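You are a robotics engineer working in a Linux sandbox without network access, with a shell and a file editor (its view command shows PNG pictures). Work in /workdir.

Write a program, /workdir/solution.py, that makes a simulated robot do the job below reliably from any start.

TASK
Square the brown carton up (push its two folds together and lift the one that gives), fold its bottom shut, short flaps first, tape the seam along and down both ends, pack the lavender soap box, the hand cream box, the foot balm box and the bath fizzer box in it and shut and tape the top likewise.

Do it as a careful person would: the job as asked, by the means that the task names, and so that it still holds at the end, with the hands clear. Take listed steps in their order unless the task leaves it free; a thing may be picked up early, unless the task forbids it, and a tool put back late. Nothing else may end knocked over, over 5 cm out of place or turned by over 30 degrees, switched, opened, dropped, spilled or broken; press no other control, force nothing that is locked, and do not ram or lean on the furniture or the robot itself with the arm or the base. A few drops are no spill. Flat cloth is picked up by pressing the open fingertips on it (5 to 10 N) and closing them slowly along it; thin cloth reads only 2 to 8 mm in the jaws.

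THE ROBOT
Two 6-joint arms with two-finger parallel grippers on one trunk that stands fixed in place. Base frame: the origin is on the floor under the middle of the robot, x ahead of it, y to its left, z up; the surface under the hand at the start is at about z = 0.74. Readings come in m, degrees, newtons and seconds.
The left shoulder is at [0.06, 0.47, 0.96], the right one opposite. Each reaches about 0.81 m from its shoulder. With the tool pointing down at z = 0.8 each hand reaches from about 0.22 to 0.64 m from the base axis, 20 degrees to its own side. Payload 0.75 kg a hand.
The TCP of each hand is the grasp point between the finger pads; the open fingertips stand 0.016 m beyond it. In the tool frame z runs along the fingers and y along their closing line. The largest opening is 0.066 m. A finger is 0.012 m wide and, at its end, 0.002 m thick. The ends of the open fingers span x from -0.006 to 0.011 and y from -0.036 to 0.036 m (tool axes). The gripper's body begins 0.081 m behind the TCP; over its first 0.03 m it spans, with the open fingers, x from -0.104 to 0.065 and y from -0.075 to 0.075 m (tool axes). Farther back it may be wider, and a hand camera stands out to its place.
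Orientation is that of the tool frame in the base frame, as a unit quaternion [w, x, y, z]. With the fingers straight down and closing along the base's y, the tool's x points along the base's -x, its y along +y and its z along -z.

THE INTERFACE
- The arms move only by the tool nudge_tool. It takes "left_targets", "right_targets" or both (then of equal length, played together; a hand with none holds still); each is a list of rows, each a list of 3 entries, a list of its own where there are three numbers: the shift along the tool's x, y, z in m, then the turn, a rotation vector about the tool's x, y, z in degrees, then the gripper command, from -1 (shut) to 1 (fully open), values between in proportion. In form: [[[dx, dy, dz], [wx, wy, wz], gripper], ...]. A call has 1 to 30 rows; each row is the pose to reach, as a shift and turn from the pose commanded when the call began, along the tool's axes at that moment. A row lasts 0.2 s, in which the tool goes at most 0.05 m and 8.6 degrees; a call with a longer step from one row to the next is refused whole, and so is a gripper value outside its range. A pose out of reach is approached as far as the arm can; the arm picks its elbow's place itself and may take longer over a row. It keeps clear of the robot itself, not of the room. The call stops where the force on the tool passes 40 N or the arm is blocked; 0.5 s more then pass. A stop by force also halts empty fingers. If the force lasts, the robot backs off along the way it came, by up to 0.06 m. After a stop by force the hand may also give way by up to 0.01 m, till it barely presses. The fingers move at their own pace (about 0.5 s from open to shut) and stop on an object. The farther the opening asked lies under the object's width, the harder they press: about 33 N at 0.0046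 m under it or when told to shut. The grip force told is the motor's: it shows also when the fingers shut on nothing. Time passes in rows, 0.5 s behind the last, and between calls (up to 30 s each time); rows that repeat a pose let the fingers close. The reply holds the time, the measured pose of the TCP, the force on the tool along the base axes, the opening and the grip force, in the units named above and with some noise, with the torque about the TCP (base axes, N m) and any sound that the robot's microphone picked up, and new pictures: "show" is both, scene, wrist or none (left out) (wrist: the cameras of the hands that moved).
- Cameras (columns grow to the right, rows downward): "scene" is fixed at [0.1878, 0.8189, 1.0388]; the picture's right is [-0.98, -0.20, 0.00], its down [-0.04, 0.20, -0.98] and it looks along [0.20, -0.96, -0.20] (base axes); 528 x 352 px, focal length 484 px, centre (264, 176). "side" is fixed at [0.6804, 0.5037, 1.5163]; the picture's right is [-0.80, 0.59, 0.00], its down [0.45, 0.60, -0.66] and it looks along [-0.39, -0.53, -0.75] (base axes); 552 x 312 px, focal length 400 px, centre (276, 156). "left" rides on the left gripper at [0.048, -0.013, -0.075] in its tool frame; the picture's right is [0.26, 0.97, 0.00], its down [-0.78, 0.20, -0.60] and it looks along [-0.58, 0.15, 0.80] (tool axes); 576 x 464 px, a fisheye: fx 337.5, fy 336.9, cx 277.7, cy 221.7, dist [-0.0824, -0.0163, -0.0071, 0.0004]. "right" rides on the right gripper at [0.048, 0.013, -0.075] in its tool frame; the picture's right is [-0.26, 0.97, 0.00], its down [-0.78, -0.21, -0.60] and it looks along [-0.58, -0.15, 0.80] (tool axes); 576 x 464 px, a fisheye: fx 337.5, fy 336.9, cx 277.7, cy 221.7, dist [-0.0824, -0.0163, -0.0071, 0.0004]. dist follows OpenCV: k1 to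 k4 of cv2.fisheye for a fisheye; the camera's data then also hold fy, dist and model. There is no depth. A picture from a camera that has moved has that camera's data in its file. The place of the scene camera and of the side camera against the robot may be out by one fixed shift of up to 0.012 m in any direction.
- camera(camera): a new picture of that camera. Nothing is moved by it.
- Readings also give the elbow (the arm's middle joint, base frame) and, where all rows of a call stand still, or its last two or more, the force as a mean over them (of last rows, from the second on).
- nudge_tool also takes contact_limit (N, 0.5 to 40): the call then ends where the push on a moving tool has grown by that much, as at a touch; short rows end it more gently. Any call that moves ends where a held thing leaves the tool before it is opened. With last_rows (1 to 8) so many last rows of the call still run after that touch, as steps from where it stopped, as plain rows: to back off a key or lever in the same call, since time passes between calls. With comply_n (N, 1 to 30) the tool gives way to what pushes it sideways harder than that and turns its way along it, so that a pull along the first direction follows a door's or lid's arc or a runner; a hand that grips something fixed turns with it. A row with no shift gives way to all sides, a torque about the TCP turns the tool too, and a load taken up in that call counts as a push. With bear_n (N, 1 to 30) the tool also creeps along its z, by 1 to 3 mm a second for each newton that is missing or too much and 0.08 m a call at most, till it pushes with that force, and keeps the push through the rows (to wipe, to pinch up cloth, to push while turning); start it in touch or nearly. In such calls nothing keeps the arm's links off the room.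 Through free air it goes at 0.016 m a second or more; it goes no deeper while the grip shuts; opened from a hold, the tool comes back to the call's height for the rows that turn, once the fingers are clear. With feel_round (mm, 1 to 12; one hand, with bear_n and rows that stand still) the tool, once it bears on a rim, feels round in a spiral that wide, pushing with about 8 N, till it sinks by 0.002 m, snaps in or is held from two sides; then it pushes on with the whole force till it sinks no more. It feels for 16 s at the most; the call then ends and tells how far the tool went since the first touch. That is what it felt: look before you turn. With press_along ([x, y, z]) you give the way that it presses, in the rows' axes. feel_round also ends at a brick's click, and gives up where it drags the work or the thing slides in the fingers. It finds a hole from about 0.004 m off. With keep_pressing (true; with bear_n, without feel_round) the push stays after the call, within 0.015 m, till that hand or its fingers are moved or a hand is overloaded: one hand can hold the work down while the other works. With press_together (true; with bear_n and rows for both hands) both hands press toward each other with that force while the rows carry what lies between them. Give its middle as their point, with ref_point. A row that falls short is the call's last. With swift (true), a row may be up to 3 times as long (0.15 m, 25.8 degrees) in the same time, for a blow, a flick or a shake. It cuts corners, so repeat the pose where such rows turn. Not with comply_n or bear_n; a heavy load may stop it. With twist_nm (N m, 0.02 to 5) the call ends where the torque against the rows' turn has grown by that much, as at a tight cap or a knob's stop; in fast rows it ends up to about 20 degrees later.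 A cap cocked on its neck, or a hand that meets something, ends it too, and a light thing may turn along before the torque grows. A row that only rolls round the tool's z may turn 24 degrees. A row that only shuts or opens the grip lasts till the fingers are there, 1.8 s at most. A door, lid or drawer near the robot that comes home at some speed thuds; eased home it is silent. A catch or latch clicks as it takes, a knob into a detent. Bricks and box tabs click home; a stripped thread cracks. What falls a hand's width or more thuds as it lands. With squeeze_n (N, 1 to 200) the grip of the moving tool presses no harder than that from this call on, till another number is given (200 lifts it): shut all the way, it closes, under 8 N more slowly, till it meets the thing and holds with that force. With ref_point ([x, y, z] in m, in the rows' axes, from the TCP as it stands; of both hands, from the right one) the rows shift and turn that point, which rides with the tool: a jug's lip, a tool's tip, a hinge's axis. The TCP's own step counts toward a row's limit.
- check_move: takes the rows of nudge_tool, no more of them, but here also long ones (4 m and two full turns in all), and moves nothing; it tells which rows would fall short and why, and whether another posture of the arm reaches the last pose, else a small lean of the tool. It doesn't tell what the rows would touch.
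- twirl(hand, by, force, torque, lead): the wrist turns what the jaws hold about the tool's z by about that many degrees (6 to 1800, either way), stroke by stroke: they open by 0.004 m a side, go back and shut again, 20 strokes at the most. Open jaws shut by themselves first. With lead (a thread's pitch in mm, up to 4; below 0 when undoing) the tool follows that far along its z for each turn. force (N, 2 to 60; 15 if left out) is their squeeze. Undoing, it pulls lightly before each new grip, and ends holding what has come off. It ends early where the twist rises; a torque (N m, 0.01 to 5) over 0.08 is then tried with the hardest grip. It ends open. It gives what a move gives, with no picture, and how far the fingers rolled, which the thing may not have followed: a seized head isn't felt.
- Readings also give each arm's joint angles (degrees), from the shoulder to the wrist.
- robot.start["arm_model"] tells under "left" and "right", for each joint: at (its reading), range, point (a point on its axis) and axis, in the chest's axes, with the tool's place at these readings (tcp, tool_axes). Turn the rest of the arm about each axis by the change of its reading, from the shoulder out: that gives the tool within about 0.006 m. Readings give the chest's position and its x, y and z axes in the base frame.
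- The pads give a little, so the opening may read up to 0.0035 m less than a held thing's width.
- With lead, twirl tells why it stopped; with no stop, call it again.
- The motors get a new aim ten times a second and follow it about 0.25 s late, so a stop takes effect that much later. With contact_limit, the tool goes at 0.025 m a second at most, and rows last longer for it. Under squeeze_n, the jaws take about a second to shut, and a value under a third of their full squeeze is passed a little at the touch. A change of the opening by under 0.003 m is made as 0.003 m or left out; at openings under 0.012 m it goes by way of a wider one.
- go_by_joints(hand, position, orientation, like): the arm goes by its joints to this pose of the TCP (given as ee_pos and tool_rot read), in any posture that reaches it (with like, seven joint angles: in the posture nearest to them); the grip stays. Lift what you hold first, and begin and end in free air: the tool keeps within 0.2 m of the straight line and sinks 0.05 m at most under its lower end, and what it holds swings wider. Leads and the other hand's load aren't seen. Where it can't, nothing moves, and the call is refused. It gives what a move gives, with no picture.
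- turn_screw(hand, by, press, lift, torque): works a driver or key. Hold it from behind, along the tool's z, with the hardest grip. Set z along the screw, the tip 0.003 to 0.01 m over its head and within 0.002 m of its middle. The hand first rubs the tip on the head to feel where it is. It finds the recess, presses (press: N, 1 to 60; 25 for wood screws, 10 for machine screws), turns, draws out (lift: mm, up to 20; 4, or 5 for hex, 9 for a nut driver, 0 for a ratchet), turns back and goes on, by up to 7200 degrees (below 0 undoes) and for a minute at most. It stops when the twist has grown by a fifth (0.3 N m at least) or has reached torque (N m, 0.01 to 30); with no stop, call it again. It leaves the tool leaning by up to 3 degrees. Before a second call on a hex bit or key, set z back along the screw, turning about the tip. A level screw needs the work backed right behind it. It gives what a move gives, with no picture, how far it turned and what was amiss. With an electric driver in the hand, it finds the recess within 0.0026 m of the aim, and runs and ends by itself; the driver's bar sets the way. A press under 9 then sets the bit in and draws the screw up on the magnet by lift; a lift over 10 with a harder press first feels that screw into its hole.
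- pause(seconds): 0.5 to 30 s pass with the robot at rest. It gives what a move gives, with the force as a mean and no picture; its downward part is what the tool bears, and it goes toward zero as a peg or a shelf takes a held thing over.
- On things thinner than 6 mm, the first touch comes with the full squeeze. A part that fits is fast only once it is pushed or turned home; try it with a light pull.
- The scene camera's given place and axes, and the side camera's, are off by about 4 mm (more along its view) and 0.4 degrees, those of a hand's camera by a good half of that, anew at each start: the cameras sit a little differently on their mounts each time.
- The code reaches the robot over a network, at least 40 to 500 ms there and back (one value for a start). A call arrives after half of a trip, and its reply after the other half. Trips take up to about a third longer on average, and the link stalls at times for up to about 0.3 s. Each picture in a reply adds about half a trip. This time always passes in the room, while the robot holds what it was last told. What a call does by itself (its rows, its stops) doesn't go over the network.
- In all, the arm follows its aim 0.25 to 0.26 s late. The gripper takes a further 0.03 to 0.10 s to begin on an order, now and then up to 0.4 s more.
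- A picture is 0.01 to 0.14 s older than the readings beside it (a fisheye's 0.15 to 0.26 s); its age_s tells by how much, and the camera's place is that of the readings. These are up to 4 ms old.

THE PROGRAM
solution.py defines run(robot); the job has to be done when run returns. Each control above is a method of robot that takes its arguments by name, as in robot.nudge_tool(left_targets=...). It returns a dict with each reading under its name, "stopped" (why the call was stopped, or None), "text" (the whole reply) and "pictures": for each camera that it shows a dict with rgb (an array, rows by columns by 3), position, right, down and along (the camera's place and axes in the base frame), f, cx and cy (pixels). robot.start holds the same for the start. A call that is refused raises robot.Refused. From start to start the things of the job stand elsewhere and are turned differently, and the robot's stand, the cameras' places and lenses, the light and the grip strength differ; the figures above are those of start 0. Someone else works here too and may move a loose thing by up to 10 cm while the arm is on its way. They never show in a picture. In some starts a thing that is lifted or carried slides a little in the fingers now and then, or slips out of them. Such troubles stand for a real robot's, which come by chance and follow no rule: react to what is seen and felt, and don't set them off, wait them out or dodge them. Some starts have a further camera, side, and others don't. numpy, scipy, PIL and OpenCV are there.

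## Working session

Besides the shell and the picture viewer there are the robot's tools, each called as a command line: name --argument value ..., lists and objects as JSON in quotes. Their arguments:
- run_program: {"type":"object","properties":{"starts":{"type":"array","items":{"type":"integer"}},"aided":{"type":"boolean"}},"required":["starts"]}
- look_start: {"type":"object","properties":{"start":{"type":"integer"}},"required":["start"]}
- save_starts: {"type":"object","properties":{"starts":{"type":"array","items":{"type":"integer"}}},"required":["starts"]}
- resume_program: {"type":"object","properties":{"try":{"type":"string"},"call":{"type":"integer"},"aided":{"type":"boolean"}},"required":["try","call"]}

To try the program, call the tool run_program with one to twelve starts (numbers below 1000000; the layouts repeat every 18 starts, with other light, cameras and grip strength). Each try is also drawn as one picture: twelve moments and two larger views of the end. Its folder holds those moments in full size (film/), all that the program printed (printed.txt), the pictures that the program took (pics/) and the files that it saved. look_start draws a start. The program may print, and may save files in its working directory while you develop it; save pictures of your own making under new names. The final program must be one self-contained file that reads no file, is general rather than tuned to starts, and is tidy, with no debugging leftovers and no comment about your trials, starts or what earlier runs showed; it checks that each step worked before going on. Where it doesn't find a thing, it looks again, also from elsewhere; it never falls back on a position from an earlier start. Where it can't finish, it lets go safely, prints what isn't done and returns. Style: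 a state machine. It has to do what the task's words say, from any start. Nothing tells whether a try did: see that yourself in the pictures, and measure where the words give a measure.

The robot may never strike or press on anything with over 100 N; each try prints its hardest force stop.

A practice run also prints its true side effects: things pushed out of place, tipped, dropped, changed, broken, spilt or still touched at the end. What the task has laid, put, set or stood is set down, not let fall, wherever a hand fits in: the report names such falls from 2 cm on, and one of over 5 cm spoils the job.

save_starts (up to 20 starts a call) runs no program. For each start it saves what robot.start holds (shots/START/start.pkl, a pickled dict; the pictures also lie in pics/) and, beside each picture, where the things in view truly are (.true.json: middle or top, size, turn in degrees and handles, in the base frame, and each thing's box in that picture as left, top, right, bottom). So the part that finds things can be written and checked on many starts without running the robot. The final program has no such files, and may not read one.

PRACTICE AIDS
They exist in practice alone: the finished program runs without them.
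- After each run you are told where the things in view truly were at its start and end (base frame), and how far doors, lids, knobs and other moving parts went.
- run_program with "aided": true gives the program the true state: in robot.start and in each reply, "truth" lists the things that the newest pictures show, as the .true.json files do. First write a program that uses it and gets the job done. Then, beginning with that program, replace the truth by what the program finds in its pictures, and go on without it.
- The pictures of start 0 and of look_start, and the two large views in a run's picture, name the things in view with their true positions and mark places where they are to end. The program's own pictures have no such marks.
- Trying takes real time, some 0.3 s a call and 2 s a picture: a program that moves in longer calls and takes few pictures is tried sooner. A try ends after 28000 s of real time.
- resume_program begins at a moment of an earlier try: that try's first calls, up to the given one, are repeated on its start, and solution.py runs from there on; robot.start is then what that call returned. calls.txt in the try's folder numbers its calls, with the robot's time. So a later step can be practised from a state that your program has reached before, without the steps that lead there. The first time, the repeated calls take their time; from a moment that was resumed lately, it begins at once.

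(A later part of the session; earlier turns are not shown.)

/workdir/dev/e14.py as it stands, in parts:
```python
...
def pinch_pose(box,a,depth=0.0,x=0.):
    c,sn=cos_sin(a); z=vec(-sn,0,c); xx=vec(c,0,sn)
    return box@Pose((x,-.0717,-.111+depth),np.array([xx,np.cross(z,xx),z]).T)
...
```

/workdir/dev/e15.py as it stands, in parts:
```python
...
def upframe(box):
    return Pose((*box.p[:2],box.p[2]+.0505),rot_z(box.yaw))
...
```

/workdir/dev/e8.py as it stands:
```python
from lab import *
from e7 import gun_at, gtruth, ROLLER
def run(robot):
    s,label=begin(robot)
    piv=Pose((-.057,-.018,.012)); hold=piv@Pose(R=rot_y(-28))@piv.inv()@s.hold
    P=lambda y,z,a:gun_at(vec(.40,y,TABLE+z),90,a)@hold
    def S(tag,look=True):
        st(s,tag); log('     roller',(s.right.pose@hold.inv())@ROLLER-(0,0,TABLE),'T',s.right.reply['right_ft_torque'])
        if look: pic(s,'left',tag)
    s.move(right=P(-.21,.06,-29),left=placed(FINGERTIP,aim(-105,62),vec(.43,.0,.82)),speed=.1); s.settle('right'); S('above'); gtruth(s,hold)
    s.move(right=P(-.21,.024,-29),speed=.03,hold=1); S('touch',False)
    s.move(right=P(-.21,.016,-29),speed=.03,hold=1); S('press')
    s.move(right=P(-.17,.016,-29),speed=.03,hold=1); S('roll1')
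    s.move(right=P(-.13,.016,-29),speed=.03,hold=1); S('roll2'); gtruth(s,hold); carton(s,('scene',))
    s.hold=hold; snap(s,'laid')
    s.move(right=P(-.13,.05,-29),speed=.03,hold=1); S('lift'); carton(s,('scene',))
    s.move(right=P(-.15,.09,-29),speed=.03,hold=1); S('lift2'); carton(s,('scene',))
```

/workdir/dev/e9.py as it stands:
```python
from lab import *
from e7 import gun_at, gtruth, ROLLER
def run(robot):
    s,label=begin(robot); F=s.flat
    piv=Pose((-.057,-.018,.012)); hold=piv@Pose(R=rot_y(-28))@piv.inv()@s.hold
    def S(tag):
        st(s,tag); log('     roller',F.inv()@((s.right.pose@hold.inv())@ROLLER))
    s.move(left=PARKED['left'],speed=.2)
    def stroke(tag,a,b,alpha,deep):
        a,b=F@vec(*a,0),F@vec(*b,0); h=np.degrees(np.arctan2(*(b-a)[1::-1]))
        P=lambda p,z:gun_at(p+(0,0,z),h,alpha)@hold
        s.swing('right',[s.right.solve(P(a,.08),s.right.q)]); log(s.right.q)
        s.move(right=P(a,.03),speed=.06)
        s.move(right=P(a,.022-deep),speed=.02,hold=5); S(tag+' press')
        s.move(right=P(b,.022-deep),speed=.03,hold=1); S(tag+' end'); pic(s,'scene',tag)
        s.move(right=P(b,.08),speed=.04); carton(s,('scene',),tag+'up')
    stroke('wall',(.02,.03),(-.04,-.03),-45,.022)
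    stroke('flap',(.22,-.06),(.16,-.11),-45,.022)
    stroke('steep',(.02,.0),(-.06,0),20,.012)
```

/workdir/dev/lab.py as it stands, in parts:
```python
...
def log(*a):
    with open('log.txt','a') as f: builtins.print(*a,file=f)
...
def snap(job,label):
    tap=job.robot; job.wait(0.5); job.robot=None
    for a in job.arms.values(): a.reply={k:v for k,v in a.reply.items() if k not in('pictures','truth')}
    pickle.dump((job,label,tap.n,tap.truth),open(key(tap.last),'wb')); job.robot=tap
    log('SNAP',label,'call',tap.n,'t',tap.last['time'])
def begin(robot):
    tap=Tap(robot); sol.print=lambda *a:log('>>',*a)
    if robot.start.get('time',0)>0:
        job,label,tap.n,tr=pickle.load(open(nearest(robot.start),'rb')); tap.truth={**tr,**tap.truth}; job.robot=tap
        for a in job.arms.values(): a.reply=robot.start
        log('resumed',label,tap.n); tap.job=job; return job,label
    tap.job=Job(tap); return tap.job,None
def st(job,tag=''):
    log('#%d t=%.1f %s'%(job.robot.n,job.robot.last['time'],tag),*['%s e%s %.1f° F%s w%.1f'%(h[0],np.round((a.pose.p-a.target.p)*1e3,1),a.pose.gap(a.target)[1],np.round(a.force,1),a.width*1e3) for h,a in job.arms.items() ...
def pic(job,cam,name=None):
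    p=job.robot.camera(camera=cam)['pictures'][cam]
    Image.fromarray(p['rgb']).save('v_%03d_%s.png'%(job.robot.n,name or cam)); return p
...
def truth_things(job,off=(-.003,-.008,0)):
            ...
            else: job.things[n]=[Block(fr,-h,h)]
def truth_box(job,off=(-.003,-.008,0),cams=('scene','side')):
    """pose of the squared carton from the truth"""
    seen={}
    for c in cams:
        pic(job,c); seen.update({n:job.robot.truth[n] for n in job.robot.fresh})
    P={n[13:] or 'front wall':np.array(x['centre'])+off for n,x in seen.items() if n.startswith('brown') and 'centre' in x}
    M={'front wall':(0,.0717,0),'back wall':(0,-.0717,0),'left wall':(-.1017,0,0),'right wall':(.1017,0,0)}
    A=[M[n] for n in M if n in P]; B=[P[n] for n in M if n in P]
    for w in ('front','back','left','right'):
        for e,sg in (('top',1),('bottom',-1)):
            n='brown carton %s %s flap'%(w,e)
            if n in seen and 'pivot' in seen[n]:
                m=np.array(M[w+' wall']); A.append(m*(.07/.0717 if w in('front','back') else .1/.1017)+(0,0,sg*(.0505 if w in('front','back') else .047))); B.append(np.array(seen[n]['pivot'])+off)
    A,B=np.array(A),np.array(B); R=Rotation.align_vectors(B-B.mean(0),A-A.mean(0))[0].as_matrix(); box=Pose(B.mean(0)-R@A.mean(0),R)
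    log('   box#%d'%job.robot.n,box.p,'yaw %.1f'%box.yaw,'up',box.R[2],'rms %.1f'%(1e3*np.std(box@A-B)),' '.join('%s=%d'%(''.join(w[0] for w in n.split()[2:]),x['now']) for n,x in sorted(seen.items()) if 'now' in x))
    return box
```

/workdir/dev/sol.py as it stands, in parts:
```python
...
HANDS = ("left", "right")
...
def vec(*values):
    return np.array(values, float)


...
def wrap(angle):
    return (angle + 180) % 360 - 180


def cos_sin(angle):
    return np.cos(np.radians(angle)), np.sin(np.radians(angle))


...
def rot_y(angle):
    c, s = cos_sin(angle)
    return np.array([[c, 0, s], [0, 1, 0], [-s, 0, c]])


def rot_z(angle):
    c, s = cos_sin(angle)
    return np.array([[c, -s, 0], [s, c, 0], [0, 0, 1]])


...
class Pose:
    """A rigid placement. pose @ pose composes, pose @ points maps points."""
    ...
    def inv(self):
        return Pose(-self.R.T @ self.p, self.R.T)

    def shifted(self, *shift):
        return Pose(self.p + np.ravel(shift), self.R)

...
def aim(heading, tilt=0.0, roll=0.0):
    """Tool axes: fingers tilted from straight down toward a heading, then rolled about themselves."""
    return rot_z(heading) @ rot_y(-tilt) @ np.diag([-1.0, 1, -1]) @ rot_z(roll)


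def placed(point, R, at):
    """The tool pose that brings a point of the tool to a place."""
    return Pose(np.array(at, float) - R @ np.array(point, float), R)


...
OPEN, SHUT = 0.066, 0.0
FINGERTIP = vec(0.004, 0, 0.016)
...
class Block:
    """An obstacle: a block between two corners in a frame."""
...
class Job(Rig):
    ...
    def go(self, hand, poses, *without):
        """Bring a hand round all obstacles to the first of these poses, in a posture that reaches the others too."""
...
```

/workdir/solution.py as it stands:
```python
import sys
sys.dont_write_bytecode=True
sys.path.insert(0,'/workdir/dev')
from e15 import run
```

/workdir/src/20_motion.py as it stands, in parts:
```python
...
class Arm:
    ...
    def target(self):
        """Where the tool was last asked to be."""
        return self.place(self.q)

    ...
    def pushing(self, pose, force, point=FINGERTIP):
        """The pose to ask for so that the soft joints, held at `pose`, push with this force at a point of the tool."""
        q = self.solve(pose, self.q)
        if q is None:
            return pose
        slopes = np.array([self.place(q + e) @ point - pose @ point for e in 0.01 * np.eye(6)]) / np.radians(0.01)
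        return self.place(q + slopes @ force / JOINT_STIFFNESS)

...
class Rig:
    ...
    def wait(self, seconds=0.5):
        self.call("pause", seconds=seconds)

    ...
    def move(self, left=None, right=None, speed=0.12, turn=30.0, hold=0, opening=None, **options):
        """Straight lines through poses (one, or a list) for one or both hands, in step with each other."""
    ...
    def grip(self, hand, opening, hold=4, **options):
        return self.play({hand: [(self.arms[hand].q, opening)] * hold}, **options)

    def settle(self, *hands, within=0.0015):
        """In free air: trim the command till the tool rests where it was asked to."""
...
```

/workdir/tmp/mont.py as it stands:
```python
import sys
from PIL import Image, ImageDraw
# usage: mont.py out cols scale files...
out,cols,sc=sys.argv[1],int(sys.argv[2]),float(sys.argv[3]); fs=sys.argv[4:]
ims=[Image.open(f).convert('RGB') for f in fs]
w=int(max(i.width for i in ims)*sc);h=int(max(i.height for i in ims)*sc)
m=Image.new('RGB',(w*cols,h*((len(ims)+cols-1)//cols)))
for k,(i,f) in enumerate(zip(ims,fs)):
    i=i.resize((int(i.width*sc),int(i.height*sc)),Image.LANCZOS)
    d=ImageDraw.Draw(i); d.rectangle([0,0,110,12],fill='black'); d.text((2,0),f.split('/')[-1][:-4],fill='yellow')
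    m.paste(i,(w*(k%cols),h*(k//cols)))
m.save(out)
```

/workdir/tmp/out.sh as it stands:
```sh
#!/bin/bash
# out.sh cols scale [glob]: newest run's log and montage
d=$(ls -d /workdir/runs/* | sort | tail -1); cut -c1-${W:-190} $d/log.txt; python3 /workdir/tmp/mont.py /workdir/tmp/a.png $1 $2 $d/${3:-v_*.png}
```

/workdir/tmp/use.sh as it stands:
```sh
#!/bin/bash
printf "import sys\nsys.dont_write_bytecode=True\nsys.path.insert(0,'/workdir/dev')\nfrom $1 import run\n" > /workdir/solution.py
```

```bash
cd /workdir && W=170 tmp/out.sh 3 0.7 'v_*scene.png'
```

```text
resumed flaps 128
left [-49.986  23.704  75.37  -14.126  66.167 -45.199]
right [ 26.529   4.451 104.051  19.867  63.463  19.569]
#135 t=278.6 30 l e[9.7 8.9 6.8] 0.8° F[-5.1 10.6  0.2] w0.0 r e[ 5.8 -8.1  4.6] 1.2° F[-3.2 -7.5  2.3] w0.0
   box#137 [ 0.378 -0.098  0.861] yaw -91.8 up [ 0.001 -0.002 -1.   ] rms 1.3 bbf=0 btf=3 bw=92 fbf=1 lbf=20 ltf=0 lw=87 rbf=19 rtf=0 rw=87
#138 t=281.6 90 l e[ 2.  -1.9 14.8] 1.7° F[ 0.7 -1.8  6.6] w0.0 r e[ 2.6  5.6 10.2] 1.1° F[1.5 2.6 6.1] w0.0
   box#140 [ 0.373 -0.098  0.861] yaw -91.7 up [ 0.001 -0.003 -1.   ] rms 1.3 bbf=0 btf=0 bw=92 fbf=1 lbf=70 ltf=0 lw=87 rbf=79 rtf=0 rw=87
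#141 t=285.1 back l e[ 2.4  1.9 -0.7] 0.2° F[ 5.4 -7.6  1.2] w0.0 r e[1.2 0.9 0.5] 0.4° F[ 3.3  3.  -0.1] w0.0
   box#143 [ 0.374 -0.099  0.861] yaw -91.6 up [ 0.001 -0.003 -1.   ] rms 1.0 bbf=0 btf=0 bw=92 fbf=1 lbf=36 ltf=0 lw=87 rbf=40 rtf=0 rw=87
#145 t=319.4 90 held l e[ 0.3 -1.6  7.7] 1.1° F[ 0.2 -1.1  4.2] w0.0 r e[2.  5.2 5.3] 0.8° F[0.1 1.7 3.4] w0.0
   box#147 [ 0.374 -0.099  0.861] yaw -91.6 up [ 0.001 -0.003 -1.   ] rms 1.0 bbf=0 btf=0 bw=92 fbf=1 lbf=78 ltf=0 lw=87 rbf=83 rtf=0 rw=87
#148 t=322.9 back l e[ 0.5  0.9 -0.1] 0.2° F[ 5.3 -6.9  1. ] w0.0 r e[3.4 2.  2.5] 0.5° F[3.7 2.9 0. ] w0.0
   box#150 [ 0.374 -0.099  0.861] yaw -91.7 up [ 0.001 -0.003 -1.   ] rms 1.3 bbf=0 btf=0 bw=92 fbf=1 lbf=45 ltf=0 lw=87 rbf=49 rtf=0 rw=87
#151 t=327.4 140 l e[-4.8 -7.9 12.5] 1.9° F[  4.9 -10.3   3.2] w0.0 r e[-0.3 12.7 10.4] 1.4° F[0.3 3.9 4.8] w0.0
   box#153 [ 0.372 -0.099  0.861] yaw -91.5 up [ 0.001 -0.003 -1.   ] rms 1.3 bbf=0 btf=-1 bw=92 fbf=1 lbf=109 ltf=0 lw=87 rbf=113 rtf=0 rw=87
#154 t=331.4 back l e[-1.2 -1.3 -0.5] 0.3° F[ 0.9 -1.9 -2.8] w0.0 r e[ 0.7  0.5 -0.8] 0.5° F[ 1.7  0.1 -3. ] w0.0
   box#156 [ 0.376 -0.099  0.861] yaw -91.7 up [ 0.001 -0.002 -1.   ] rms 1.3 bbf=0 btf=1 bw=92 fbf=1 lbf=57 ltf=0 lw=87 rbf=60 rtf=0 rw=87
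#157 t=343.2 later l e[-0.9 -1.3  3.7] 0.2° F[ 3.5 -5.9  0.3] w0.0 r e[1.4 0.7 2.7] 0.3° F[ 2.3  0.3 -2. ] w0.0
   box#159 [ 0.376 -0.099  0.861] yaw -91.7 up [ 0.001 -0.002 -1.   ] rms 1.3 bbf=0 btf=1 bw=92 fbf=1 lbf=57 ltf=0 lw=87 rbf=60 rtf=0 rw=87
   box#161 [ 0.376 -0.099  0.861] yaw -91.7 up [ 0.001 -0.002 -1.   ] rms 1.3 bbf=0 btf=1 bw=92 fbf=1 lbf=57 ltf=0 lw=87 rbf=60 rtf=0 rw=87
SNAP long call 162 t 346.5
```

View /workdir/tmp/a.png

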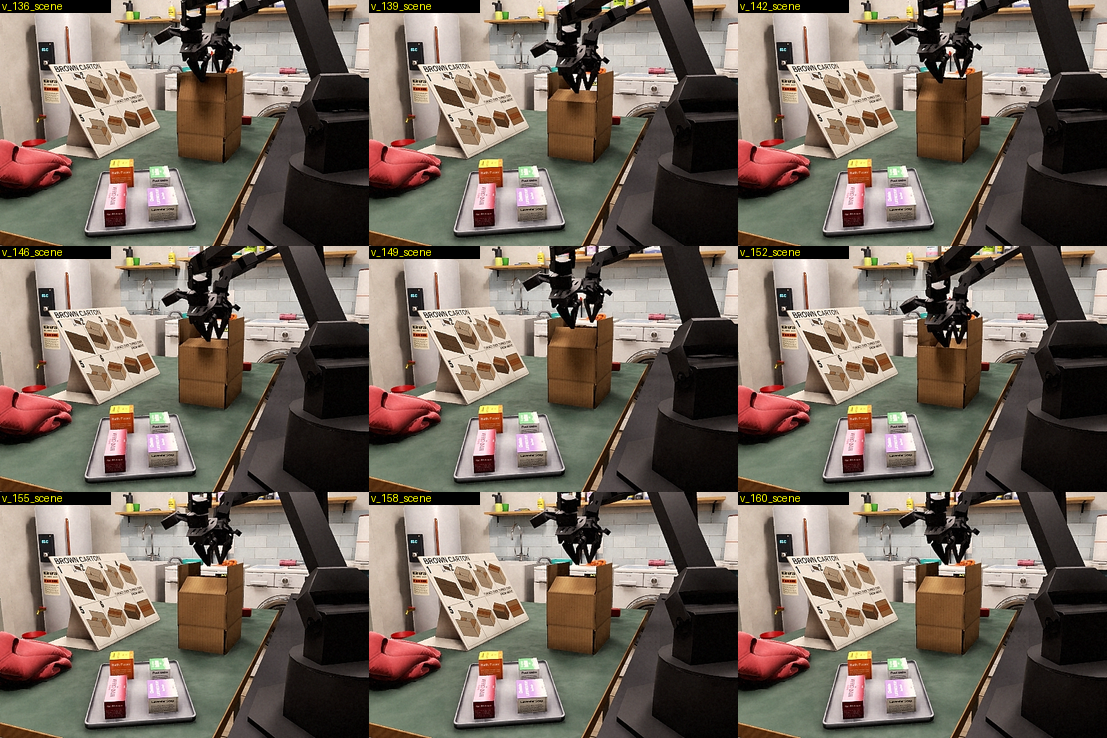

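```bash
cd /workdir
cat > dev/e16.py <<'E'
from lab import *
from e15 import upframe
def run(robot):
    s,label=begin(robot); truth_things(s)
    box=s.box; s.things['carton']=[Block(box,(-.104,-.074,-.121),(.104,.074,.121))]
    U=upframe(box); y=U.yaw
    def long_(h,th,r,out=0.,f=0):
        sd=-1 if h=='left' else 1; c,sn=cos_sin(th)
        return s.arms[h].pushing(placed(FINGERTIP,aim(y-sd*150,38,0),U@vec(0,sd*(.07-r*sn+(.006+out)*c),r*c+(.004+out)*sn)),-f*U.R@vec(0,sd*c,sn))
    def both(way,**k): s.move(*[[long_(h,*w) for w in way] for h in HANDS],**k)
    s.move(*[s.arms[h].target.shifted(0,0,.04) for h in HANDS])
    for h in HANDS: s.go(h,[long_(h,0,.055,.03),long_(h,90,.045)]); log(h,s.arms[h].q)
    s.settle(*HANDS)
    def T(tag): st(s,tag); truth_box(s,cams=('scene','side'))
    both([(0,.055),(15,.055,0,3)],speed=.04); T('15')
    both([(35,.055,0,5)],speed=.04); T('35')
    both([(60,.05,0,5)],speed=.04); T('60')
    both([(90,.045,0,8)],speed=.05); T('90'); pic(s,'left'); pic(s,'right')
    both([(60,.05),(30,.055),(10,.06,.02)],speed=.06); T('back')
    s.box=truth_box(s); snap(s,'tape')
E
python3 dev/fake.py e16 346.5 && grep -E "^(left|right)" /tmp/fake/log.txt; tmp/use.sh e16
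```

```text
Traceback (most recent call last):
  File "/workdir/dev/fake.py", line 52, in <module>
    f=Fake(sys.argv[2]); t0=f.r['time']; m.run(f); print('dry run ok, %.0f s'%(f.r['time']-t0))
                                         ~~~~~^^^
  File "/workdir/dev/e16.py", line 12, in run
    for h in HANDS: s.go(h,[long_(h,0,.055,.03),long_(h,90,.045)]); log(h,s.arms[h].q)
                    ~~~~^^^^^^^^^^^^^^^^^^^^^^^^^^^^^^^^^^^^^^^^^^
  File "/workdir/dev/sol.py", line 797, in go
    raise Trouble(f"the {hand} hand finds no way to {np.round(poses[0].p, 3)}")
sol.Trouble: the left hand finds no way to [ 0.267 -0.102  0.982]
```

```bash
cd /workdir && sed -i 's/aim(y-sd\*150,38,0)/aim(y+(30 if sd<0 else -150),38,0)/' dev/e16.py && python3 dev/fake.py e16 346.5 && grep -E "^(left|right)" /tmp/fake/log.txt
```

```text
dry run ok, 27 s
left [-73.379  24.501  78.324  11.157  40.298 -17.846]
right [ 26.958  47.874  38.158  38.095  93.982 -88.649]
```

resume_program --try "029_start1" --call 162 --aided true

```text
start 1: the program ran to its end; ended at 387 s after 29 calls; force stops 1, the hardest at 40 N; side effects: none; picture: runs/030_start1/film.png
truly, at the start (base frame, m): brown carton middle [0.446, -0.038, 0.742], turned -105.0 degrees; lavender soap box middle [0.355, 0.338, 0.759], turned -62.0 degrees; brown carton inside top [0.403, -0.027, 0.813], turned -105.0 degrees; hand cream box middle [0.432, 0.373, 0.761], turned -62.0 degrees; foot balm box middle [0.416, 0.214, 0.758], turned -62.0 degrees; bath fizzer box middle [0.494, 0.247, 0.769], turned -62.0 degrees; brown carton left bottom flap middle [0.374, 0.012, 0.748], turned to 0.0 degrees (shut 90.0, open 0.0); brown carton front bottom flap middle [0.362, -0.016, 0.742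], turned to 0.0 degrees (shut 90.0, open 0.0); brown carton left wall middle [0.454, -0.009, 0.748], turned to 2.0 degrees (shut 90.0, open 0.0); brown carton back bottom flap middle [0.327, -0.152, 0.751], turned to 0.0 degrees (shut 90.0, open 0.0); brown carton back wall middle [0.41, -0.174, 0.751], turned to 178.0 degrees (shut 90.0, open 0.0); brown carton right bottom flap middle [0.323, -0.182, 0.744], turned to -0.0 degrees (shut 90.0, open 0.0); brown carton left top flap middle [0.533, -0.03, 0.748], turned to 0.0 degrees (shut 90.0, open 0.0); brown carton front top flap middle [0.529, -0.06, 0.742], turned to 0.0 degrees (shut 90.0, open 0.0); brown carton right wall middle [0.402, -0.203, 0.744], turned to 2.0 degrees (shut 90.0, open 0.0); brown carton back top flap middle [0.494, -0.196, 0.751], turned to 0.0 degrees (shut 90.0, open 0.0)
truly, at the end (base frame, m): brown carton middle [0.309, -0.085, 0.861], turned -95.0 degrees; lavender soap box middle [0.355, 0.338, 0.759], turned -62.0 degrees; hand cream box middle [0.432, 0.373, 0.761], turned -62.0 degrees; foot balm box middle [0.416, 0.214, 0.758], turned -62.0 degrees; bath fizzer box middle [0.494, 0.247, 0.769], turned -62.0 degrees; brown carton front bottom flap middle [0.31, -0.085, 0.948], turned to 1.5 degrees (shut 90.0, open 0.0); brown carton back bottom flap middle [0.451, -0.1, 0.948], turned to 1.1 degrees (shut 90.0, open 0.0); brown carton left bottom flap middle [0.387, -0.021, 0.927], turned to 57.6 degrees (shut 90.0, open 0.0); brown carton right bottom flap middle [0.374, -0.163, 0.926], turned to 60.4 degrees (shut 90.0, open 0.0); brown carton back wall middle [0.452, -0.1, 0.861], turned to 90.8 degrees (shut 90.0, open 0.0); brown carton left wall middle [0.39, 0.009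, 0.861], turned to 89.2 degrees (shut 90.0, open 0.0); brown carton right wall middle [0.371, -0.194, 0.861], turned to 89.2 degrees (shut 90.0, open 0.0); brown carton front top flap middle [0.309, -0.085, 0.775], turned to 0.3 degrees (shut 90.0, open 0.0); brown carton back top flap middle [0.451, -0.1, 0.775], turned to 1.7 degrees (shut 90.0, open 0.0); brown carton left top flap middle [0.39, 0.009, 0.779], turned to -0.0 degrees (shut 90.0, open 0.0); brown carton right top flap middle [0.371, -0.194, 0.779], turned to -0.0 degrees (shut 90.0, open 0.0)
truly, parts that move: brown carton left bottom flap turns from 90 (shut) to 0 (open) degrees: 0 at the start, 0 to 109.1 on the way, 57.6 at the end; brown carton front bottom flap turns from 90 (shut) to 0 (open) degrees: 0 at the start, 0 to 5.7 on the way, 1.5 at the end; brown carton left wall turns from 90 (shut) to 0 (open) degrees: 2 at the start, 2 to 89.9 on the way, 89.2 at the end; brown carton back bottom flap turns from 90 (shut) to 0 (open) degrees: 0 at the start, -0.4 to 5.5 on the way, 1.1 at the end; brown carton back wall turns from 90 (shut) to 0 (open) degrees: 178 at the start, 90 to 178 on the way, 90.8 at the end; brown carton right bottom flap turns from 90 (shut) to 0 (open) degrees: -0 at the start, -0 to 113.6 on the way, 60.4 at the end; brown carton left top flap turns from 90 (shut) to 0 (open) degrees: 0 at the start, 0 to 0 on the way, -0 at the end; brown carton front top flap turns from 90 (shut) to 0 (open) degrees: 0 at the start, -0.6 to 1.2 on the way, 0.3 at the end
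```

```bash
cd /workdir && W=170 tmp/out.sh 4 0.65
```

```text
resumed long 162
left [-73.379  24.501  78.324  11.157  40.298 -17.846]
right [ 26.958  47.874  38.158  38.095  93.982 -88.649]
#172 t=370.4 15 l e[-28.1  -9.5   0.5] 2.9° F[-9.1  6.6  0.8] w0.0 r e[ 14.9 -15.1  10. ] 3.1° F[15.8  4.1  1.7] w0.0
   box#174 [ 0.373 -0.105  0.862] yaw -92.9 up [-0.006  0.    -1.   ] rms 1.0 bbf=5 btf=1 bw=90 fbf=5 ftf=0 lbf=57 ltf=0 lw=89 rbf=60 rw=89
#175 t=373.0 35 l e[-55.8 -25.5  12.3] 5.7° F[-17.4   9.4  10.1] w0.0 r e[ 31.1 -24.8  20.9] 6.6° F[21.6  3.6  7.7] w0.0
   box#177 [ 0.368 -0.115  0.861] yaw -90.8 up [-0.004  0.    -1.   ] rms 0.9 bbf=5 btf=1 bw=90 fbf=5 ftf=1 lbf=58 ltf=0 lw=89 rbf=60 rw=89
#178 t=375.7 60 l e[-66.2 -32.7  35.5] 7.8° F[-19.7  10.8  21.1] w0.0 r e[ 35.3 -22.5  42.3] 8.6° F[22.3  3.3 19. ] w0.0
   box#180 [ 0.363 -0.12   0.861] yaw -87.2 up [-0.002  0.    -1.   ] rms 0.9 bbf=5 btf=1 bw=90 fbf=5 ftf=0 lbf=58 ltf=0 lw=89 rbf=60 rw=89
   ! 181 stopped in row 4 (right hand): the force on the tool passed its limit at 40 N (the readings are from after the stop); the commanded pose is now the measured one
#181 t=378.1 90 l e[ 1.3 -0.1 -2.3] 0.6° F[-1.   0.1  0.5] w0.0 r e[-2.4 -1.3  7.1] 1.0° F[-1.6  0.1 -1. ] w0.0
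   box#183 [ 0.364 -0.121  0.861] yaw -87.0 up [-0.002  0.    -1.   ] rms 0.8 bbf=4 btf=2 bw=90 fbf=4 ftf=0 lbf=58 ltf=0 lw=89 rbf=60 rw=89
#186 t=383.7 back l e[6.1 1.  2.4] 1.2° F[ 2.9 -7.9 -1.2] w0.0 r e[-4.1 -1.2 16.1] 1.6° F[-7.  -4.4 -2. ] w0.0
   box#188 [ 0.378 -0.1    0.861] yaw -95.6 up [-0.  0. -1.] rms 1.0 bbf=1 btf=1 bw=90 fbf=1 ftf=0 lbf=57 ltf=0 lw=89 rbf=60 rtf=0 rw=89
   box#190 [ 0.378 -0.1    0.861] yaw -95.6 up [-0.  0. -1.] rms 1.0 bbf=1 btf=1 bw=90 fbf=1 ftf=0 lbf=57 ltf=0 lw=89 rbf=60 rtf=0 rw=89
SNAP tape call 191 t 387.0
```

View /workdir/tmp/a.png

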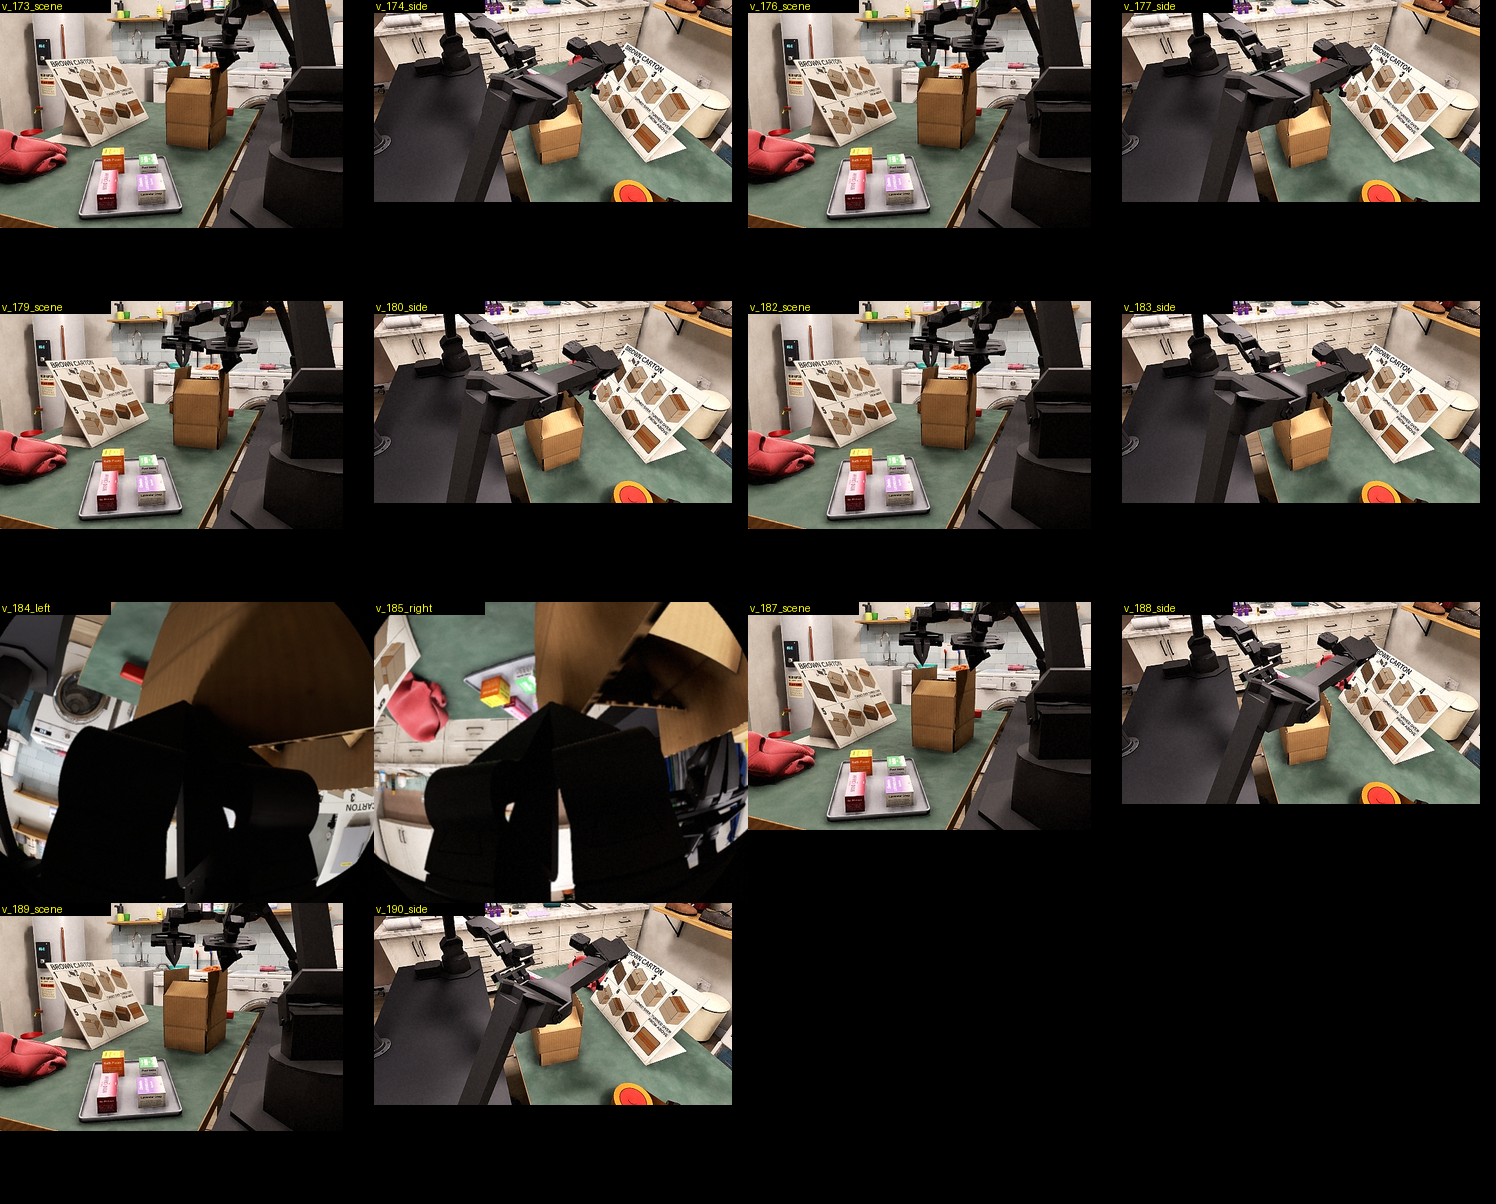

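```bash
cd /workdir
cat > dev/e17.py <<'E'
from lab import *
from e15 import upframe
def run(robot):
    s,label=begin(robot); truth_things(s)
    box=s.box; s.things['carton']=[Block(box,(-.104,-.074,-.121),(.104,.074,.121))]
    U=upframe(box); y=U.yaw
    def at(h,w,z,f=0):
        sd=-1 if h=='left' else 1
        return s.arms[h].pushing(placed(FINGERTIP,aim(y+(180 if sd>0 else 0),3,90*sd),U@vec(sd*(.107-w/2+max(0,w-.054)),0,z)),vec(0,0,-f))
    def both(*a,**k): s.move(*[at(h,*a) for h in HANDS],**k)
    def T(tag): st(s,tag); truth_box(s,cams=('scene','side'))
    both(.066,.07,opening=OPEN,hold=3); s.settle(*HANDS)
    both(.066,0,4,speed=.05); both(.06,-.026,5,speed=.04,opening=.06); T('down')
    for w in (.045,.032,.022,.014,.008):
        both(w,-.026,5,opening=w,hold=3,speed=.04,squeeze_n=25); T('w%g'%w)
        if s.left.width>w+.006 and s.right.width>w+.006: break
    both(.066,-.02,opening=OPEN,hold=2); both(.066,.06,speed=.06); T('back')
    s.box=truth_box(s); snap(s,'long')
E
python3 dev/fake.py e17 346.5; tmp/use.sh e17
```

```text
Traceback (most recent call last):
  File "/workdir/dev/fake.py", line 52, in <module>
    f=Fake(sys.argv[2]); t0=f.r['time']; m.run(f); print('dry run ok, %.0f s'%(f.r['time']-t0))
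                                         ~~~~~^^^
  File "/workdir/dev/e17.py", line 12, in run
    both(.066,.07,opening=OPEN,hold=3); s.settle(*HANDS)
    ~~~~^^^^^^^^^^^^^^^^^^^^^^^^^^^^^^
  File "/workdir/dev/e17.py", line 10, in both
    def both(*a,**k): s.move(*[at(h,*a) for h in HANDS],**k)
                      ~~~~~~^^^^^^^^^^^^^^^^^^^^^^^^^^^^^^^^
  File "/workdir/dev/sol.py", line 319, in move
    raise Trouble(f"the {hand} hand cannot reach {np.round(goal[hand].p, 3)}")
sol.Trouble: the left hand cannot reach [ 0.383 -0.013  0.998]
```

```bash
cd /workdir && sed -i 's/,3,90\*sd)/,6,90*sd)/; s/both(.066,.07,/both(.066,.05,/; s/both(.066,.06,/both(.066,.045,/' dev/e17.py; python3 dev/fake.py e17 346.5
```

```text
dry run ok, 17 s
```

resume_program --try "029_start1" --call 162 --aided true

```text
start 1: the program ran to its end; ended at 378 s after 31 calls; force stops 0; side effects: none; picture: runs/031_start1/film.png
truly, at the start (base frame, m): brown carton middle [0.446, -0.038, 0.742], turned -105.0 degrees; lavender soap box middle [0.355, 0.338, 0.759], turned -62.0 degrees; brown carton inside top [0.403, -0.027, 0.813], turned -105.0 degrees; hand cream box middle [0.432, 0.373, 0.761], turned -62.0 degrees; foot balm box middle [0.416, 0.214, 0.758], turned -62.0 degrees; bath fizzer box middle [0.494, 0.247, 0.769], turned -62.0 degrees; brown carton left bottom flap middle [0.374, 0.012, 0.748], turned to 0.0 degrees (shut 90.0, open 0.0); brown carton front bottom flap middle [0.362, -0.016, 0.742], turned to 0.0 degrees (shut 90.0, open 0.0); brown carton left wall middle [0.454, -0.009, 0.748], turned to 2.0 degrees (shut 90.0, open 0.0); brown carton back bottom flap middle [0.327, -0.152, 0.751], turned to 0.0 degrees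 (shut 90.0, open 0.0); brown carton back wall middle [0.41, -0.174, 0.751], turned to 178.0 degrees (shut 90.0, open 0.0); brown carton right bottom flap middle [0.323, -0.182, 0.744], turned to -0.0 degrees (shut 90.0, open 0.0); brown carton left top flap middle [0.533, -0.03, 0.748], turned to 0.0 degrees (shut 90.0, open 0.0); brown carton front top flap middle [0.529, -0.06, 0.742], turned to 0.0 degrees (shut 90.0, open 0.0); brown carton right wall middle [0.402, -0.203, 0.744], turned to 2.0 degrees (shut 90.0, open 0.0); brown carton back top flap middle [0.494, -0.196, 0.751], turned to 0.0 degrees (shut 90.0, open 0.0)
truly, at the end (base frame, m): brown carton middle [0.304, -0.091, 0.861], turned -89.0 degrees; lavender soap box middle [0.355, 0.338, 0.759], turned -62.0 degrees; brown carton inside top [0.376, -0.09, 0.906], turned -89.0 degrees; hand cream box middle [0.432, 0.373, 0.761], turned -62.0 degrees; foot balm box middle [0.416, 0.214, 0.758], turned -62.0 degrees; bath fizzer box middle [0.494, 0.247, 0.769], turned -62.0 degrees; brown carton right bottom flap middle [0.378, -0.161, 0.898], turned to 107.5 degrees (shut 90.0, open 0.0); brown carton left bottom flap middle [0.373, -0.026, 0.898], turned to 107.0 degrees (shut 90.0, open 0.0); brown carton right wall middle [0.377, -0.195, 0.861], turned to 87.1 degrees (shut 90.0, open 0.0); brown carton back bottom flap middle [0.448, -0.096, 0.948], turned to -0.3 degrees (shut 90.0, open 0.0); brown carton front bottom flap middle [0.305, -0.091, 0.948], turned to 1.0 degrees (shut 90.0, open 0.0); brown carton left wall middle [0.374, 0.008, 0.861], turned to 87.1 degrees (shut 90.0, open 0.0); brown carton back wall middle [0.448, -0.096, 0.861], turned to 92.9 degrees (shut 90.0, open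 0.0); brown carton right top flap middle [0.377, -0.195, 0.779], turned to -0.0 degrees (shut 90.0, open 0.0); brown carton left top flap middle [0.374, 0.008, 0.779], turned to -0.0 degrees (shut 90.0, open 0.0); brown carton back top flap middle [0.447, -0.096, 0.775], turned to 1.0 degrees (shut 90.0, open 0.0)
truly, parts that move: brown carton left bottom flap turns from 90 (shut) to 0 (open) degrees: 0 at the start, 0 to 167.8 on the way, 107 at the end; brown carton front bottom flap turns from 90 (shut) to 0 (open) degrees: 0 at the start, 0 to 1 on the way, 1 at the end; brown carton left wall turns from 90 (shut) to 0 (open) degrees: 2 at the start, 2 to 88.4 on the way, 87.1 at the end; brown carton back bottom flap turns from 90 (shut) to 0 (open) degrees: 0 at the start, -0.3 to 0 on the way, -0.3 at the end; brown carton back wall turns from 90 (shut) to 0 (open) degrees: 178 at the start, 91.6 to 178 on the way, 92.9 at the end; brown carton right bottom flap turns from 90 (shut) to 0 (open) degrees: -0 at the start, -0 to 172 on the way, 107.5 at the end; brown carton left top flap turns from 90 (shut) to 0 (open) degrees: 0 at the start, 0 to 0 on the way, -0 at the end; brown carton front top flap turns from 90 (shut) to 0 (open) degrees: 0 at the start, 0 to 0.9 on the way, 0.9 at the end
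```

```bash
cd /workdir && W=170 tmp/out.sh 4 0.6 'v_*scene.png'
```

```text
resumed long 162
#169 t=357.2 down l e[ 2.1  0.2 12.8] 1.2° F[-2.9  3.4  2.9] w59.8 r e[1.9 0.8 2. ] 0.4° F[0.5 0.2 4.7] w60.1
   box#171 [ 0.377 -0.099  0.861] yaw -91.7 up [ 0.001 -0.003 -1.   ] rms 1.3 bbf=0 btf=2 bw=92 fbf=1 lbf=111 ltf=0 lw=87 rbf=120 rtf=0 rw=87
#172 t=359.8 w0.045 l e[-1.  -2.8  9.8] 1.2° F[ 5.9 -9.8  2.3] w45.1 r e[-1.3  3.5 -0.5] 0.3° F[3.6 3.5 3.6] w45.3
   box#174 [ 0.375 -0.099  0.861] yaw -91.4 up [ 0.001 -0.002 -1.   ] rms 1.2 bbf=0 btf=0 bw=92 fbf=1 lbf=118 ltf=0 lw=87 rbf=127 rtf=0 rw=87
   ! 175 stopped in row 4 (left hand): the held thing left the tool; the commanded pose is now the measured one
#175 t=362.6 w0.032 l e[ 0.  -0.9 19.5] 2.3° F[ 1.9 -4.3  1.8] w31.7 r e[ 0.4 -1.1  0.7] 0.1° F[0.4 0.5 0.6] w31.2
   box#177 [ 0.372 -0.099  0.861] yaw -90.7 up [ 0.001 -0.002 -1.   ] rms 1.0 bbf=0 btf=0 bw=91 fbf=1 lbf=126 ltf=0 lw=88 rbf=138 rtf=0 rw=88
   ! 178 stopped in row 3 (right hand): the held thing left the tool; the commanded pose is now the measured one
#178 t=365.3 w0.022 l e[ 0.  -0.8 19.3] 2.3° F[ 2.1 -2.1  0.6] w21.6 r e[ 0.7 -1.5  0.6] 0.3° F[ 0.7 -0.1  2. ] w22.9
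   box#180 [ 0.373 -0.099  0.861] yaw -90.3 up [ 0.001 -0.002 -1.   ] rms 1.1 bbf=0 btf=0 bw=91 fbf=1 lbf=139 ltf=0 lw=88 rbf=150 rtf=0 rw=88
   ! 181 stopped in row 3 (right hand): the held thing left the tool; the commanded pose is now the measured one
#181 t=367.9 w0.014 l e[-0.1 -0.8 19. ] 2.2° F[ 2.1 -3.6  1.4] w13.2 r e[ 0.7 -1.5  0.6] 0.3° F[-0.5  1.2  1.4] w15.4
   box#183 [ 0.37  -0.1    0.861] yaw -90.1 up [ 0.001 -0.003 -1.   ] rms 1.3 bbf=0 btf=0 bw=92 fbf=1 lbf=155 ltf=0 lw=87 rbf=161 rtf=0 rw=87
   ! 184 stopped in row 2 (left hand): the held thing left the tool; the commanded pose is now the measured one
#184 t=370.2 w0.008 l e[-0.1 -0.5 18.9] 2.2° F[ 2.8 -2.9  1.1] w10.1 r e[ 0.7 -1.5  0.5] 0.3° F[-2.9 -1.7 -1.5] w7.7
   box#186 [ 0.371 -0.101  0.862] yaw -89.8 up [ 0.004 -0.003 -1.   ] rms 1.4 bbf=0 btf=1 bw=92 fbf=1 lbf=164 ltf=0 lw=87 rbf=172 rtf=0 rw=87
#188 t=374.9 back l e[-1.1  1.8 13.9] 1.4° F[-5.9  8.8 -2.6] w66.0 r e[ 2.3  0.6 -8.3] 1.3° F[ 1.1  0.6 -3.2] w66.0
   box#190 [ 0.373 -0.102  0.861] yaw -90.0 up [ 0.002 -0.003 -1.   ] rms 1.4 bbf=0 btf=1 bw=92 fbf=1 lbf=107 ltf=0 lw=87 rbf=107 rtf=0 rw=87
   box#192 [ 0.373 -0.102  0.861] yaw -90.0 up [ 0.002 -0.003 -1.   ] rms 1.4 bbf=0 btf=1 bw=92 fbf=1 lbf=107 ltf=0 lw=87 rbf=107 rtf=0 rw=87
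SNAP long call 193 t 378.3
```

```bash
cd /workdir
cat > dev/e18.py <<'E'
from lab import *
from e15 import upframe
from e14 import pinch_pose
def gun_hold():
    grasp=placed(vec(0.003,0,-.009),aim(0,0),vec(-.058,-.018,.029))
    pivot=Pose((-.057,-.018,.012))
    return grasp, pivot@Pose(R=rot_y(-28))@pivot.inv()@grasp
def run(robot):
    s,label=begin(robot); truth_things(s)
    box=s.box; s.things['carton']=[Block(box,(-.104,-.074,-.121),(.104,.074,.121))]
    s.move(left=s.left.target.shifted(-.02,.15,.05),right=s.right.target.shifted(0,0,.05),opening=.04)
    hold=box.inv()@pinch_pose(box,15)
    way=[Pose(box.p+(vec(.37,-.05,box.p[2])-box.p)*t+(0,0,.008*(0<t<1)),rot_z(wrap(-180-box.yaw)*t)@box.R) for t in np.linspace(0,1,7)]
    s.go('right',[box@hold@Pose((0,0,-.04)),box@hold]+[b@hold for b in way]); s.settle('right')
    s.move(right=box@hold,speed=.05); s.grip('right',SHUT,4); s.move(right=[b@hold for b in way],speed=.08,turn=25,hold=1)
    s.grip('right',.04,3); s.move(right=s.right.target@Pose((0,0,-.06)),speed=.06); box=truth_box(s)
    s.things['carton']=[Block(box,(-.104,-.074,-.121),(.104,.074,.121))]
    U=upframe(box); y=U.yaw
    def long_(h,th,r,out=0.,f=0):
        sd=-1 if h=='left' else 1; c,sn=cos_sin(th)
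        return s.arms[h].pushing(placed(FINGERTIP,aim(y-sd*90,42,0),U@vec(0,sd*(.07-r*sn+(.008+out)*c),r*c+(.0075+out)*sn)),-f*U.R@vec(0,sd*c,sn))
    def both(way,**k): s.move(*[[long_(h,*w) for w in way] for h in HANDS],**k)
    for h in HANDS: s.grip(h,SHUT,1); s.go(h,[long_(h,0,.055,.03),long_(h,90,.045)]); log(h,s.arms[h].q)
    s.settle(*HANDS)
    def T(tag): st(s,tag); truth_box(s,cams=('scene','side'))
    both([(0,.055),(15,.055,0,2),(35,.055,0,3)],speed=.04); T('35')
    both([(60,.05,0,5),(90,.045,0,8)],speed=.05); T('90')
    both([(90,.045,0,16)],speed=.05); s.wait(10); T('hard')
    both([(60,.05),(30,.055),(10,.06,.02)],speed=.06); s.move(*[s.arms[h].target.shifted(0,.05*sd,.06) for h,sd in zip(HANDS,(1,-1))]); T('back')
    s.box=truth_box(s); snap(s,'tape')
E
python3 dev/fake.py e18 378.3; grep -E "^(left|right)" /tmp/fake/log.txt; tmp/use.sh e18; grep -n "28\b" dev/e10.py dev/e9.py dev/e8.py | head -5
```

```text
left [-85.084  52.546  30.321  41.82   91.878 -81.415]
dev/e10.py:12:        RL=aim(y,35,-90); RR=aim(y+180,33,90); GAP=.028
dev/e9.py:5:    piv=Pose((-.057,-.018,.012)); hold=piv@Pose(R=rot_y(-28))@piv.inv()@s.hold
dev/e8.py:5:    piv=Pose((-.057,-.018,.012)); hold=piv@Pose(R=rot_y(-28))@piv.inv()@s.holdTraceback (most recent call last):
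  File "/workdir/dev/fake.py", line 52, in <module>
    f=Fake(sys.argv[2]); t0=f.r['time']; m.run(f); print('dry run ok, %.0f s'%(f.r['time']-t0))
                                         ~~~~~^^^
  File "/workdir/dev/e18.py", line 23, in run
    for h in HANDS: s.grip(h,SHUT,1); s.go(h,[long_(h,0,.055,.03),long_(h,90,.045)]); log(h,s.arms[h].q)
                                      ~~~~^^^^^^^^^^^^^^^^^^^^^^^^^^^^^^^^^^^^^^^^^^
  File "/workdir/dev/sol.py", line 797, in go
    raise Trouble(f"the {hand} hand finds no way to {np.round(poses[0].p, 3)}")
sol.Trouble: the right hand finds no way to [ 0.488 -0.102  0.981]
```

```bash
cd /workdir && python3 - <<'E'
s=open('dev/lab.py').read()
s=s.replace("def truth_box(job,off=(-.003,-.008,0),cams=('scene','side')):\n    \"\"\"pose of the squared carton from the truth\"\"\"\n","def truth_box(job,off=(-.003,-.008,0),cams=('scene','side'),expect=None):\n    \"\"\"pose of the squared carton from the truth\"\"\"\n    if expect is not None and type(job.robot._r).__name__=='Fake': return expect\n")
open('dev/lab.py','w').write(s)
s=open('dev/e18.py').read()
s=s.replace("speed=.06); box=truth_box(s)","speed=.06); box=truth_box(s,expect=way[-1])")
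open('dev/e18.py','w').write(s)
E
python3 dev/fake.py e18 378.3; grep -E "^(left|right)" /tmp/fake/log.txt; tmp/use.sh e18
```

```text
dry run ok, 52 s
left [-42.41   12.059  99.209 -43.051  46.362  71.94 ]
right [ 27.716   6.872 107.26   47.074  53.996 -87.035]
```

resume_program --try "031_start1" --call 193 --aided true

```text
start 1: the program ran to its end; ended at 446 s after 36 calls; force stops 0; side effects: none; picture: runs/032_start1/film.png
truly, at the start (base frame, m): brown carton middle [0.446, -0.038, 0.742], turned -105.0 degrees; lavender soap box middle [0.355, 0.338, 0.759], turned -62.0 degrees; brown carton inside top [0.403, -0.027, 0.813], turned -105.0 degrees; hand cream box middle [0.432, 0.373, 0.761], turned -62.0 degrees; foot balm box middle [0.416, 0.214, 0.758], turned -62.0 degrees; bath fizzer box middle [0.494, 0.247, 0.769], turned -62.0 degrees; brown carton left bottom flap middle [0.374, 0.012, 0.748], turned to 0.0 degrees (shut 90.0, open 0.0); brown carton front bottom flap middle [0.362, -0.016, 0.742], turned to 0.0 degrees (shut 90.0, open 0.0); brown carton left wall middle [0.454, -0.009, 0.748], turned to 2.0 degrees (shut 90.0, open 0.0); brown carton back bottom flap middle [0.327, -0.152, 0.751], turned to 0.0 degrees (shut 90.0, open 0.0); brown carton back wall middle [0.41, -0.174, 0.751], turned to 178.0 degrees (shut 90.0, open 0.0); brown carton right bottom flap middle [0.323, -0.182, 0.744], turned to -0.0 degrees (shut 90.0, open 0.0); brown carton left top flap middle [0.533, -0.03, 0.748], turned to 0.0 degrees (shut 90.0, open 0.0); brown carton front top flap middle [0.529, -0.06, 0.742], turned to 0.0 degrees (shut 90.0, open 0.0); brown carton right wall middle [0.402, -0.203, 0.744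], turned to 2.0 degrees (shut 90.0, open 0.0); brown carton back top flap middle [0.494, -0.196, 0.751], turned to 0.0 degrees (shut 90.0, open 0.0)
truly, at the end (base frame, m): brown carton middle [0.369, 0.026, 0.861], turned -179.0 degrees; lavender soap box middle [0.355, 0.338, 0.759], turned -62.0 degrees; brown carton inside top [0.37, -0.045, 0.906], turned -179.0 degrees; hand cream box middle [0.432, 0.373, 0.761], turned -62.0 degrees; foot balm box middle [0.416, 0.214, 0.758], turned -62.0 degrees; bath fizzer box middle [0.494, 0.247, 0.769], turned -62.0 degrees; brown carton front bottom flap middle [0.369, -0.002, 0.933], turned to 53.7 degrees (shut 90.0, open 0.0); brown carton back bottom flap middle [0.37, -0.089, 0.933], turned to 53.8 degrees (shut 90.0, open 0.0); brown carton back wall middle [0.37, -0.117, 0.861], turned to 90.6 degrees (shut 90.0, open 0.0); brown carton left bottom flap middle [0.436, -0.044, 0.905], turned to 96.0 degrees (shut 90.0, open 0.0); brown carton right bottom flap middle [0.303, -0.047, 0.903], turned to 98.6 degrees (shut 90.0, open 0.0); brown carton left wall middle [0.471, -0.044, 0.861], turned to 89.4 degrees (shut 90.0, open 0.0); brown carton right wall middle [0.268, -0.048, 0.861], turned to 89.4 degrees (shut 90.0, open 0.0); brown carton front top flap middle [0.369, 0.026, 0.775], turned to 0.3 degrees (shut 90.0, open 0.0); brown carton back top flap middle [0.37, -0.117, 0.775], turned to 0.8 degrees (shut 90.0, open 0.0); brown carton left top flap middle [0.471, -0.044, 0.779], turned to -0.0 degrees (shut 90.0, open 0.0)
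truly, parts that move: brown carton left bottom flap turns from 90 (shut) to 0 (open) degrees: 0 at the start, 0 to 167.8 on the way, 96 at the end; brown carton front bottom flap turns from 90 (shut) to 0 (open) degrees: 0 at the start, 0 to 91.2 on the way, 53.7 at the end; brown carton left wall turns from 90 (shut) to 0 (open) degrees: 2 at the start, 2 to 89.4 on the way, 89.4 at the end; brown carton back bottom flap turns from 90 (shut) to 0 (open) degrees: 0 at the start, -0.8 to 91.4 on the way, 53.8 at the end; brown carton back wall turns from 90 (shut) to 0 (open) degrees: 178 at the start, 90.6 to 178 on the way, 90.6 at the end; brown carton right bottom flap turns from 90 (shut) to 0 (open) degrees: -0 at the start, -0 to 172 on the way, 98.6 at the end; brown carton left top flap turns from 90 (shut) to 0 (open) degrees: 0 at the start, 0 to 0 on the way, -0 at the end; brown carton front top flap turns from 90 (shut) to 0 (open) degrees: 0 at the start, -0.9 to 0.9 on the way, 0.3 at the end
```

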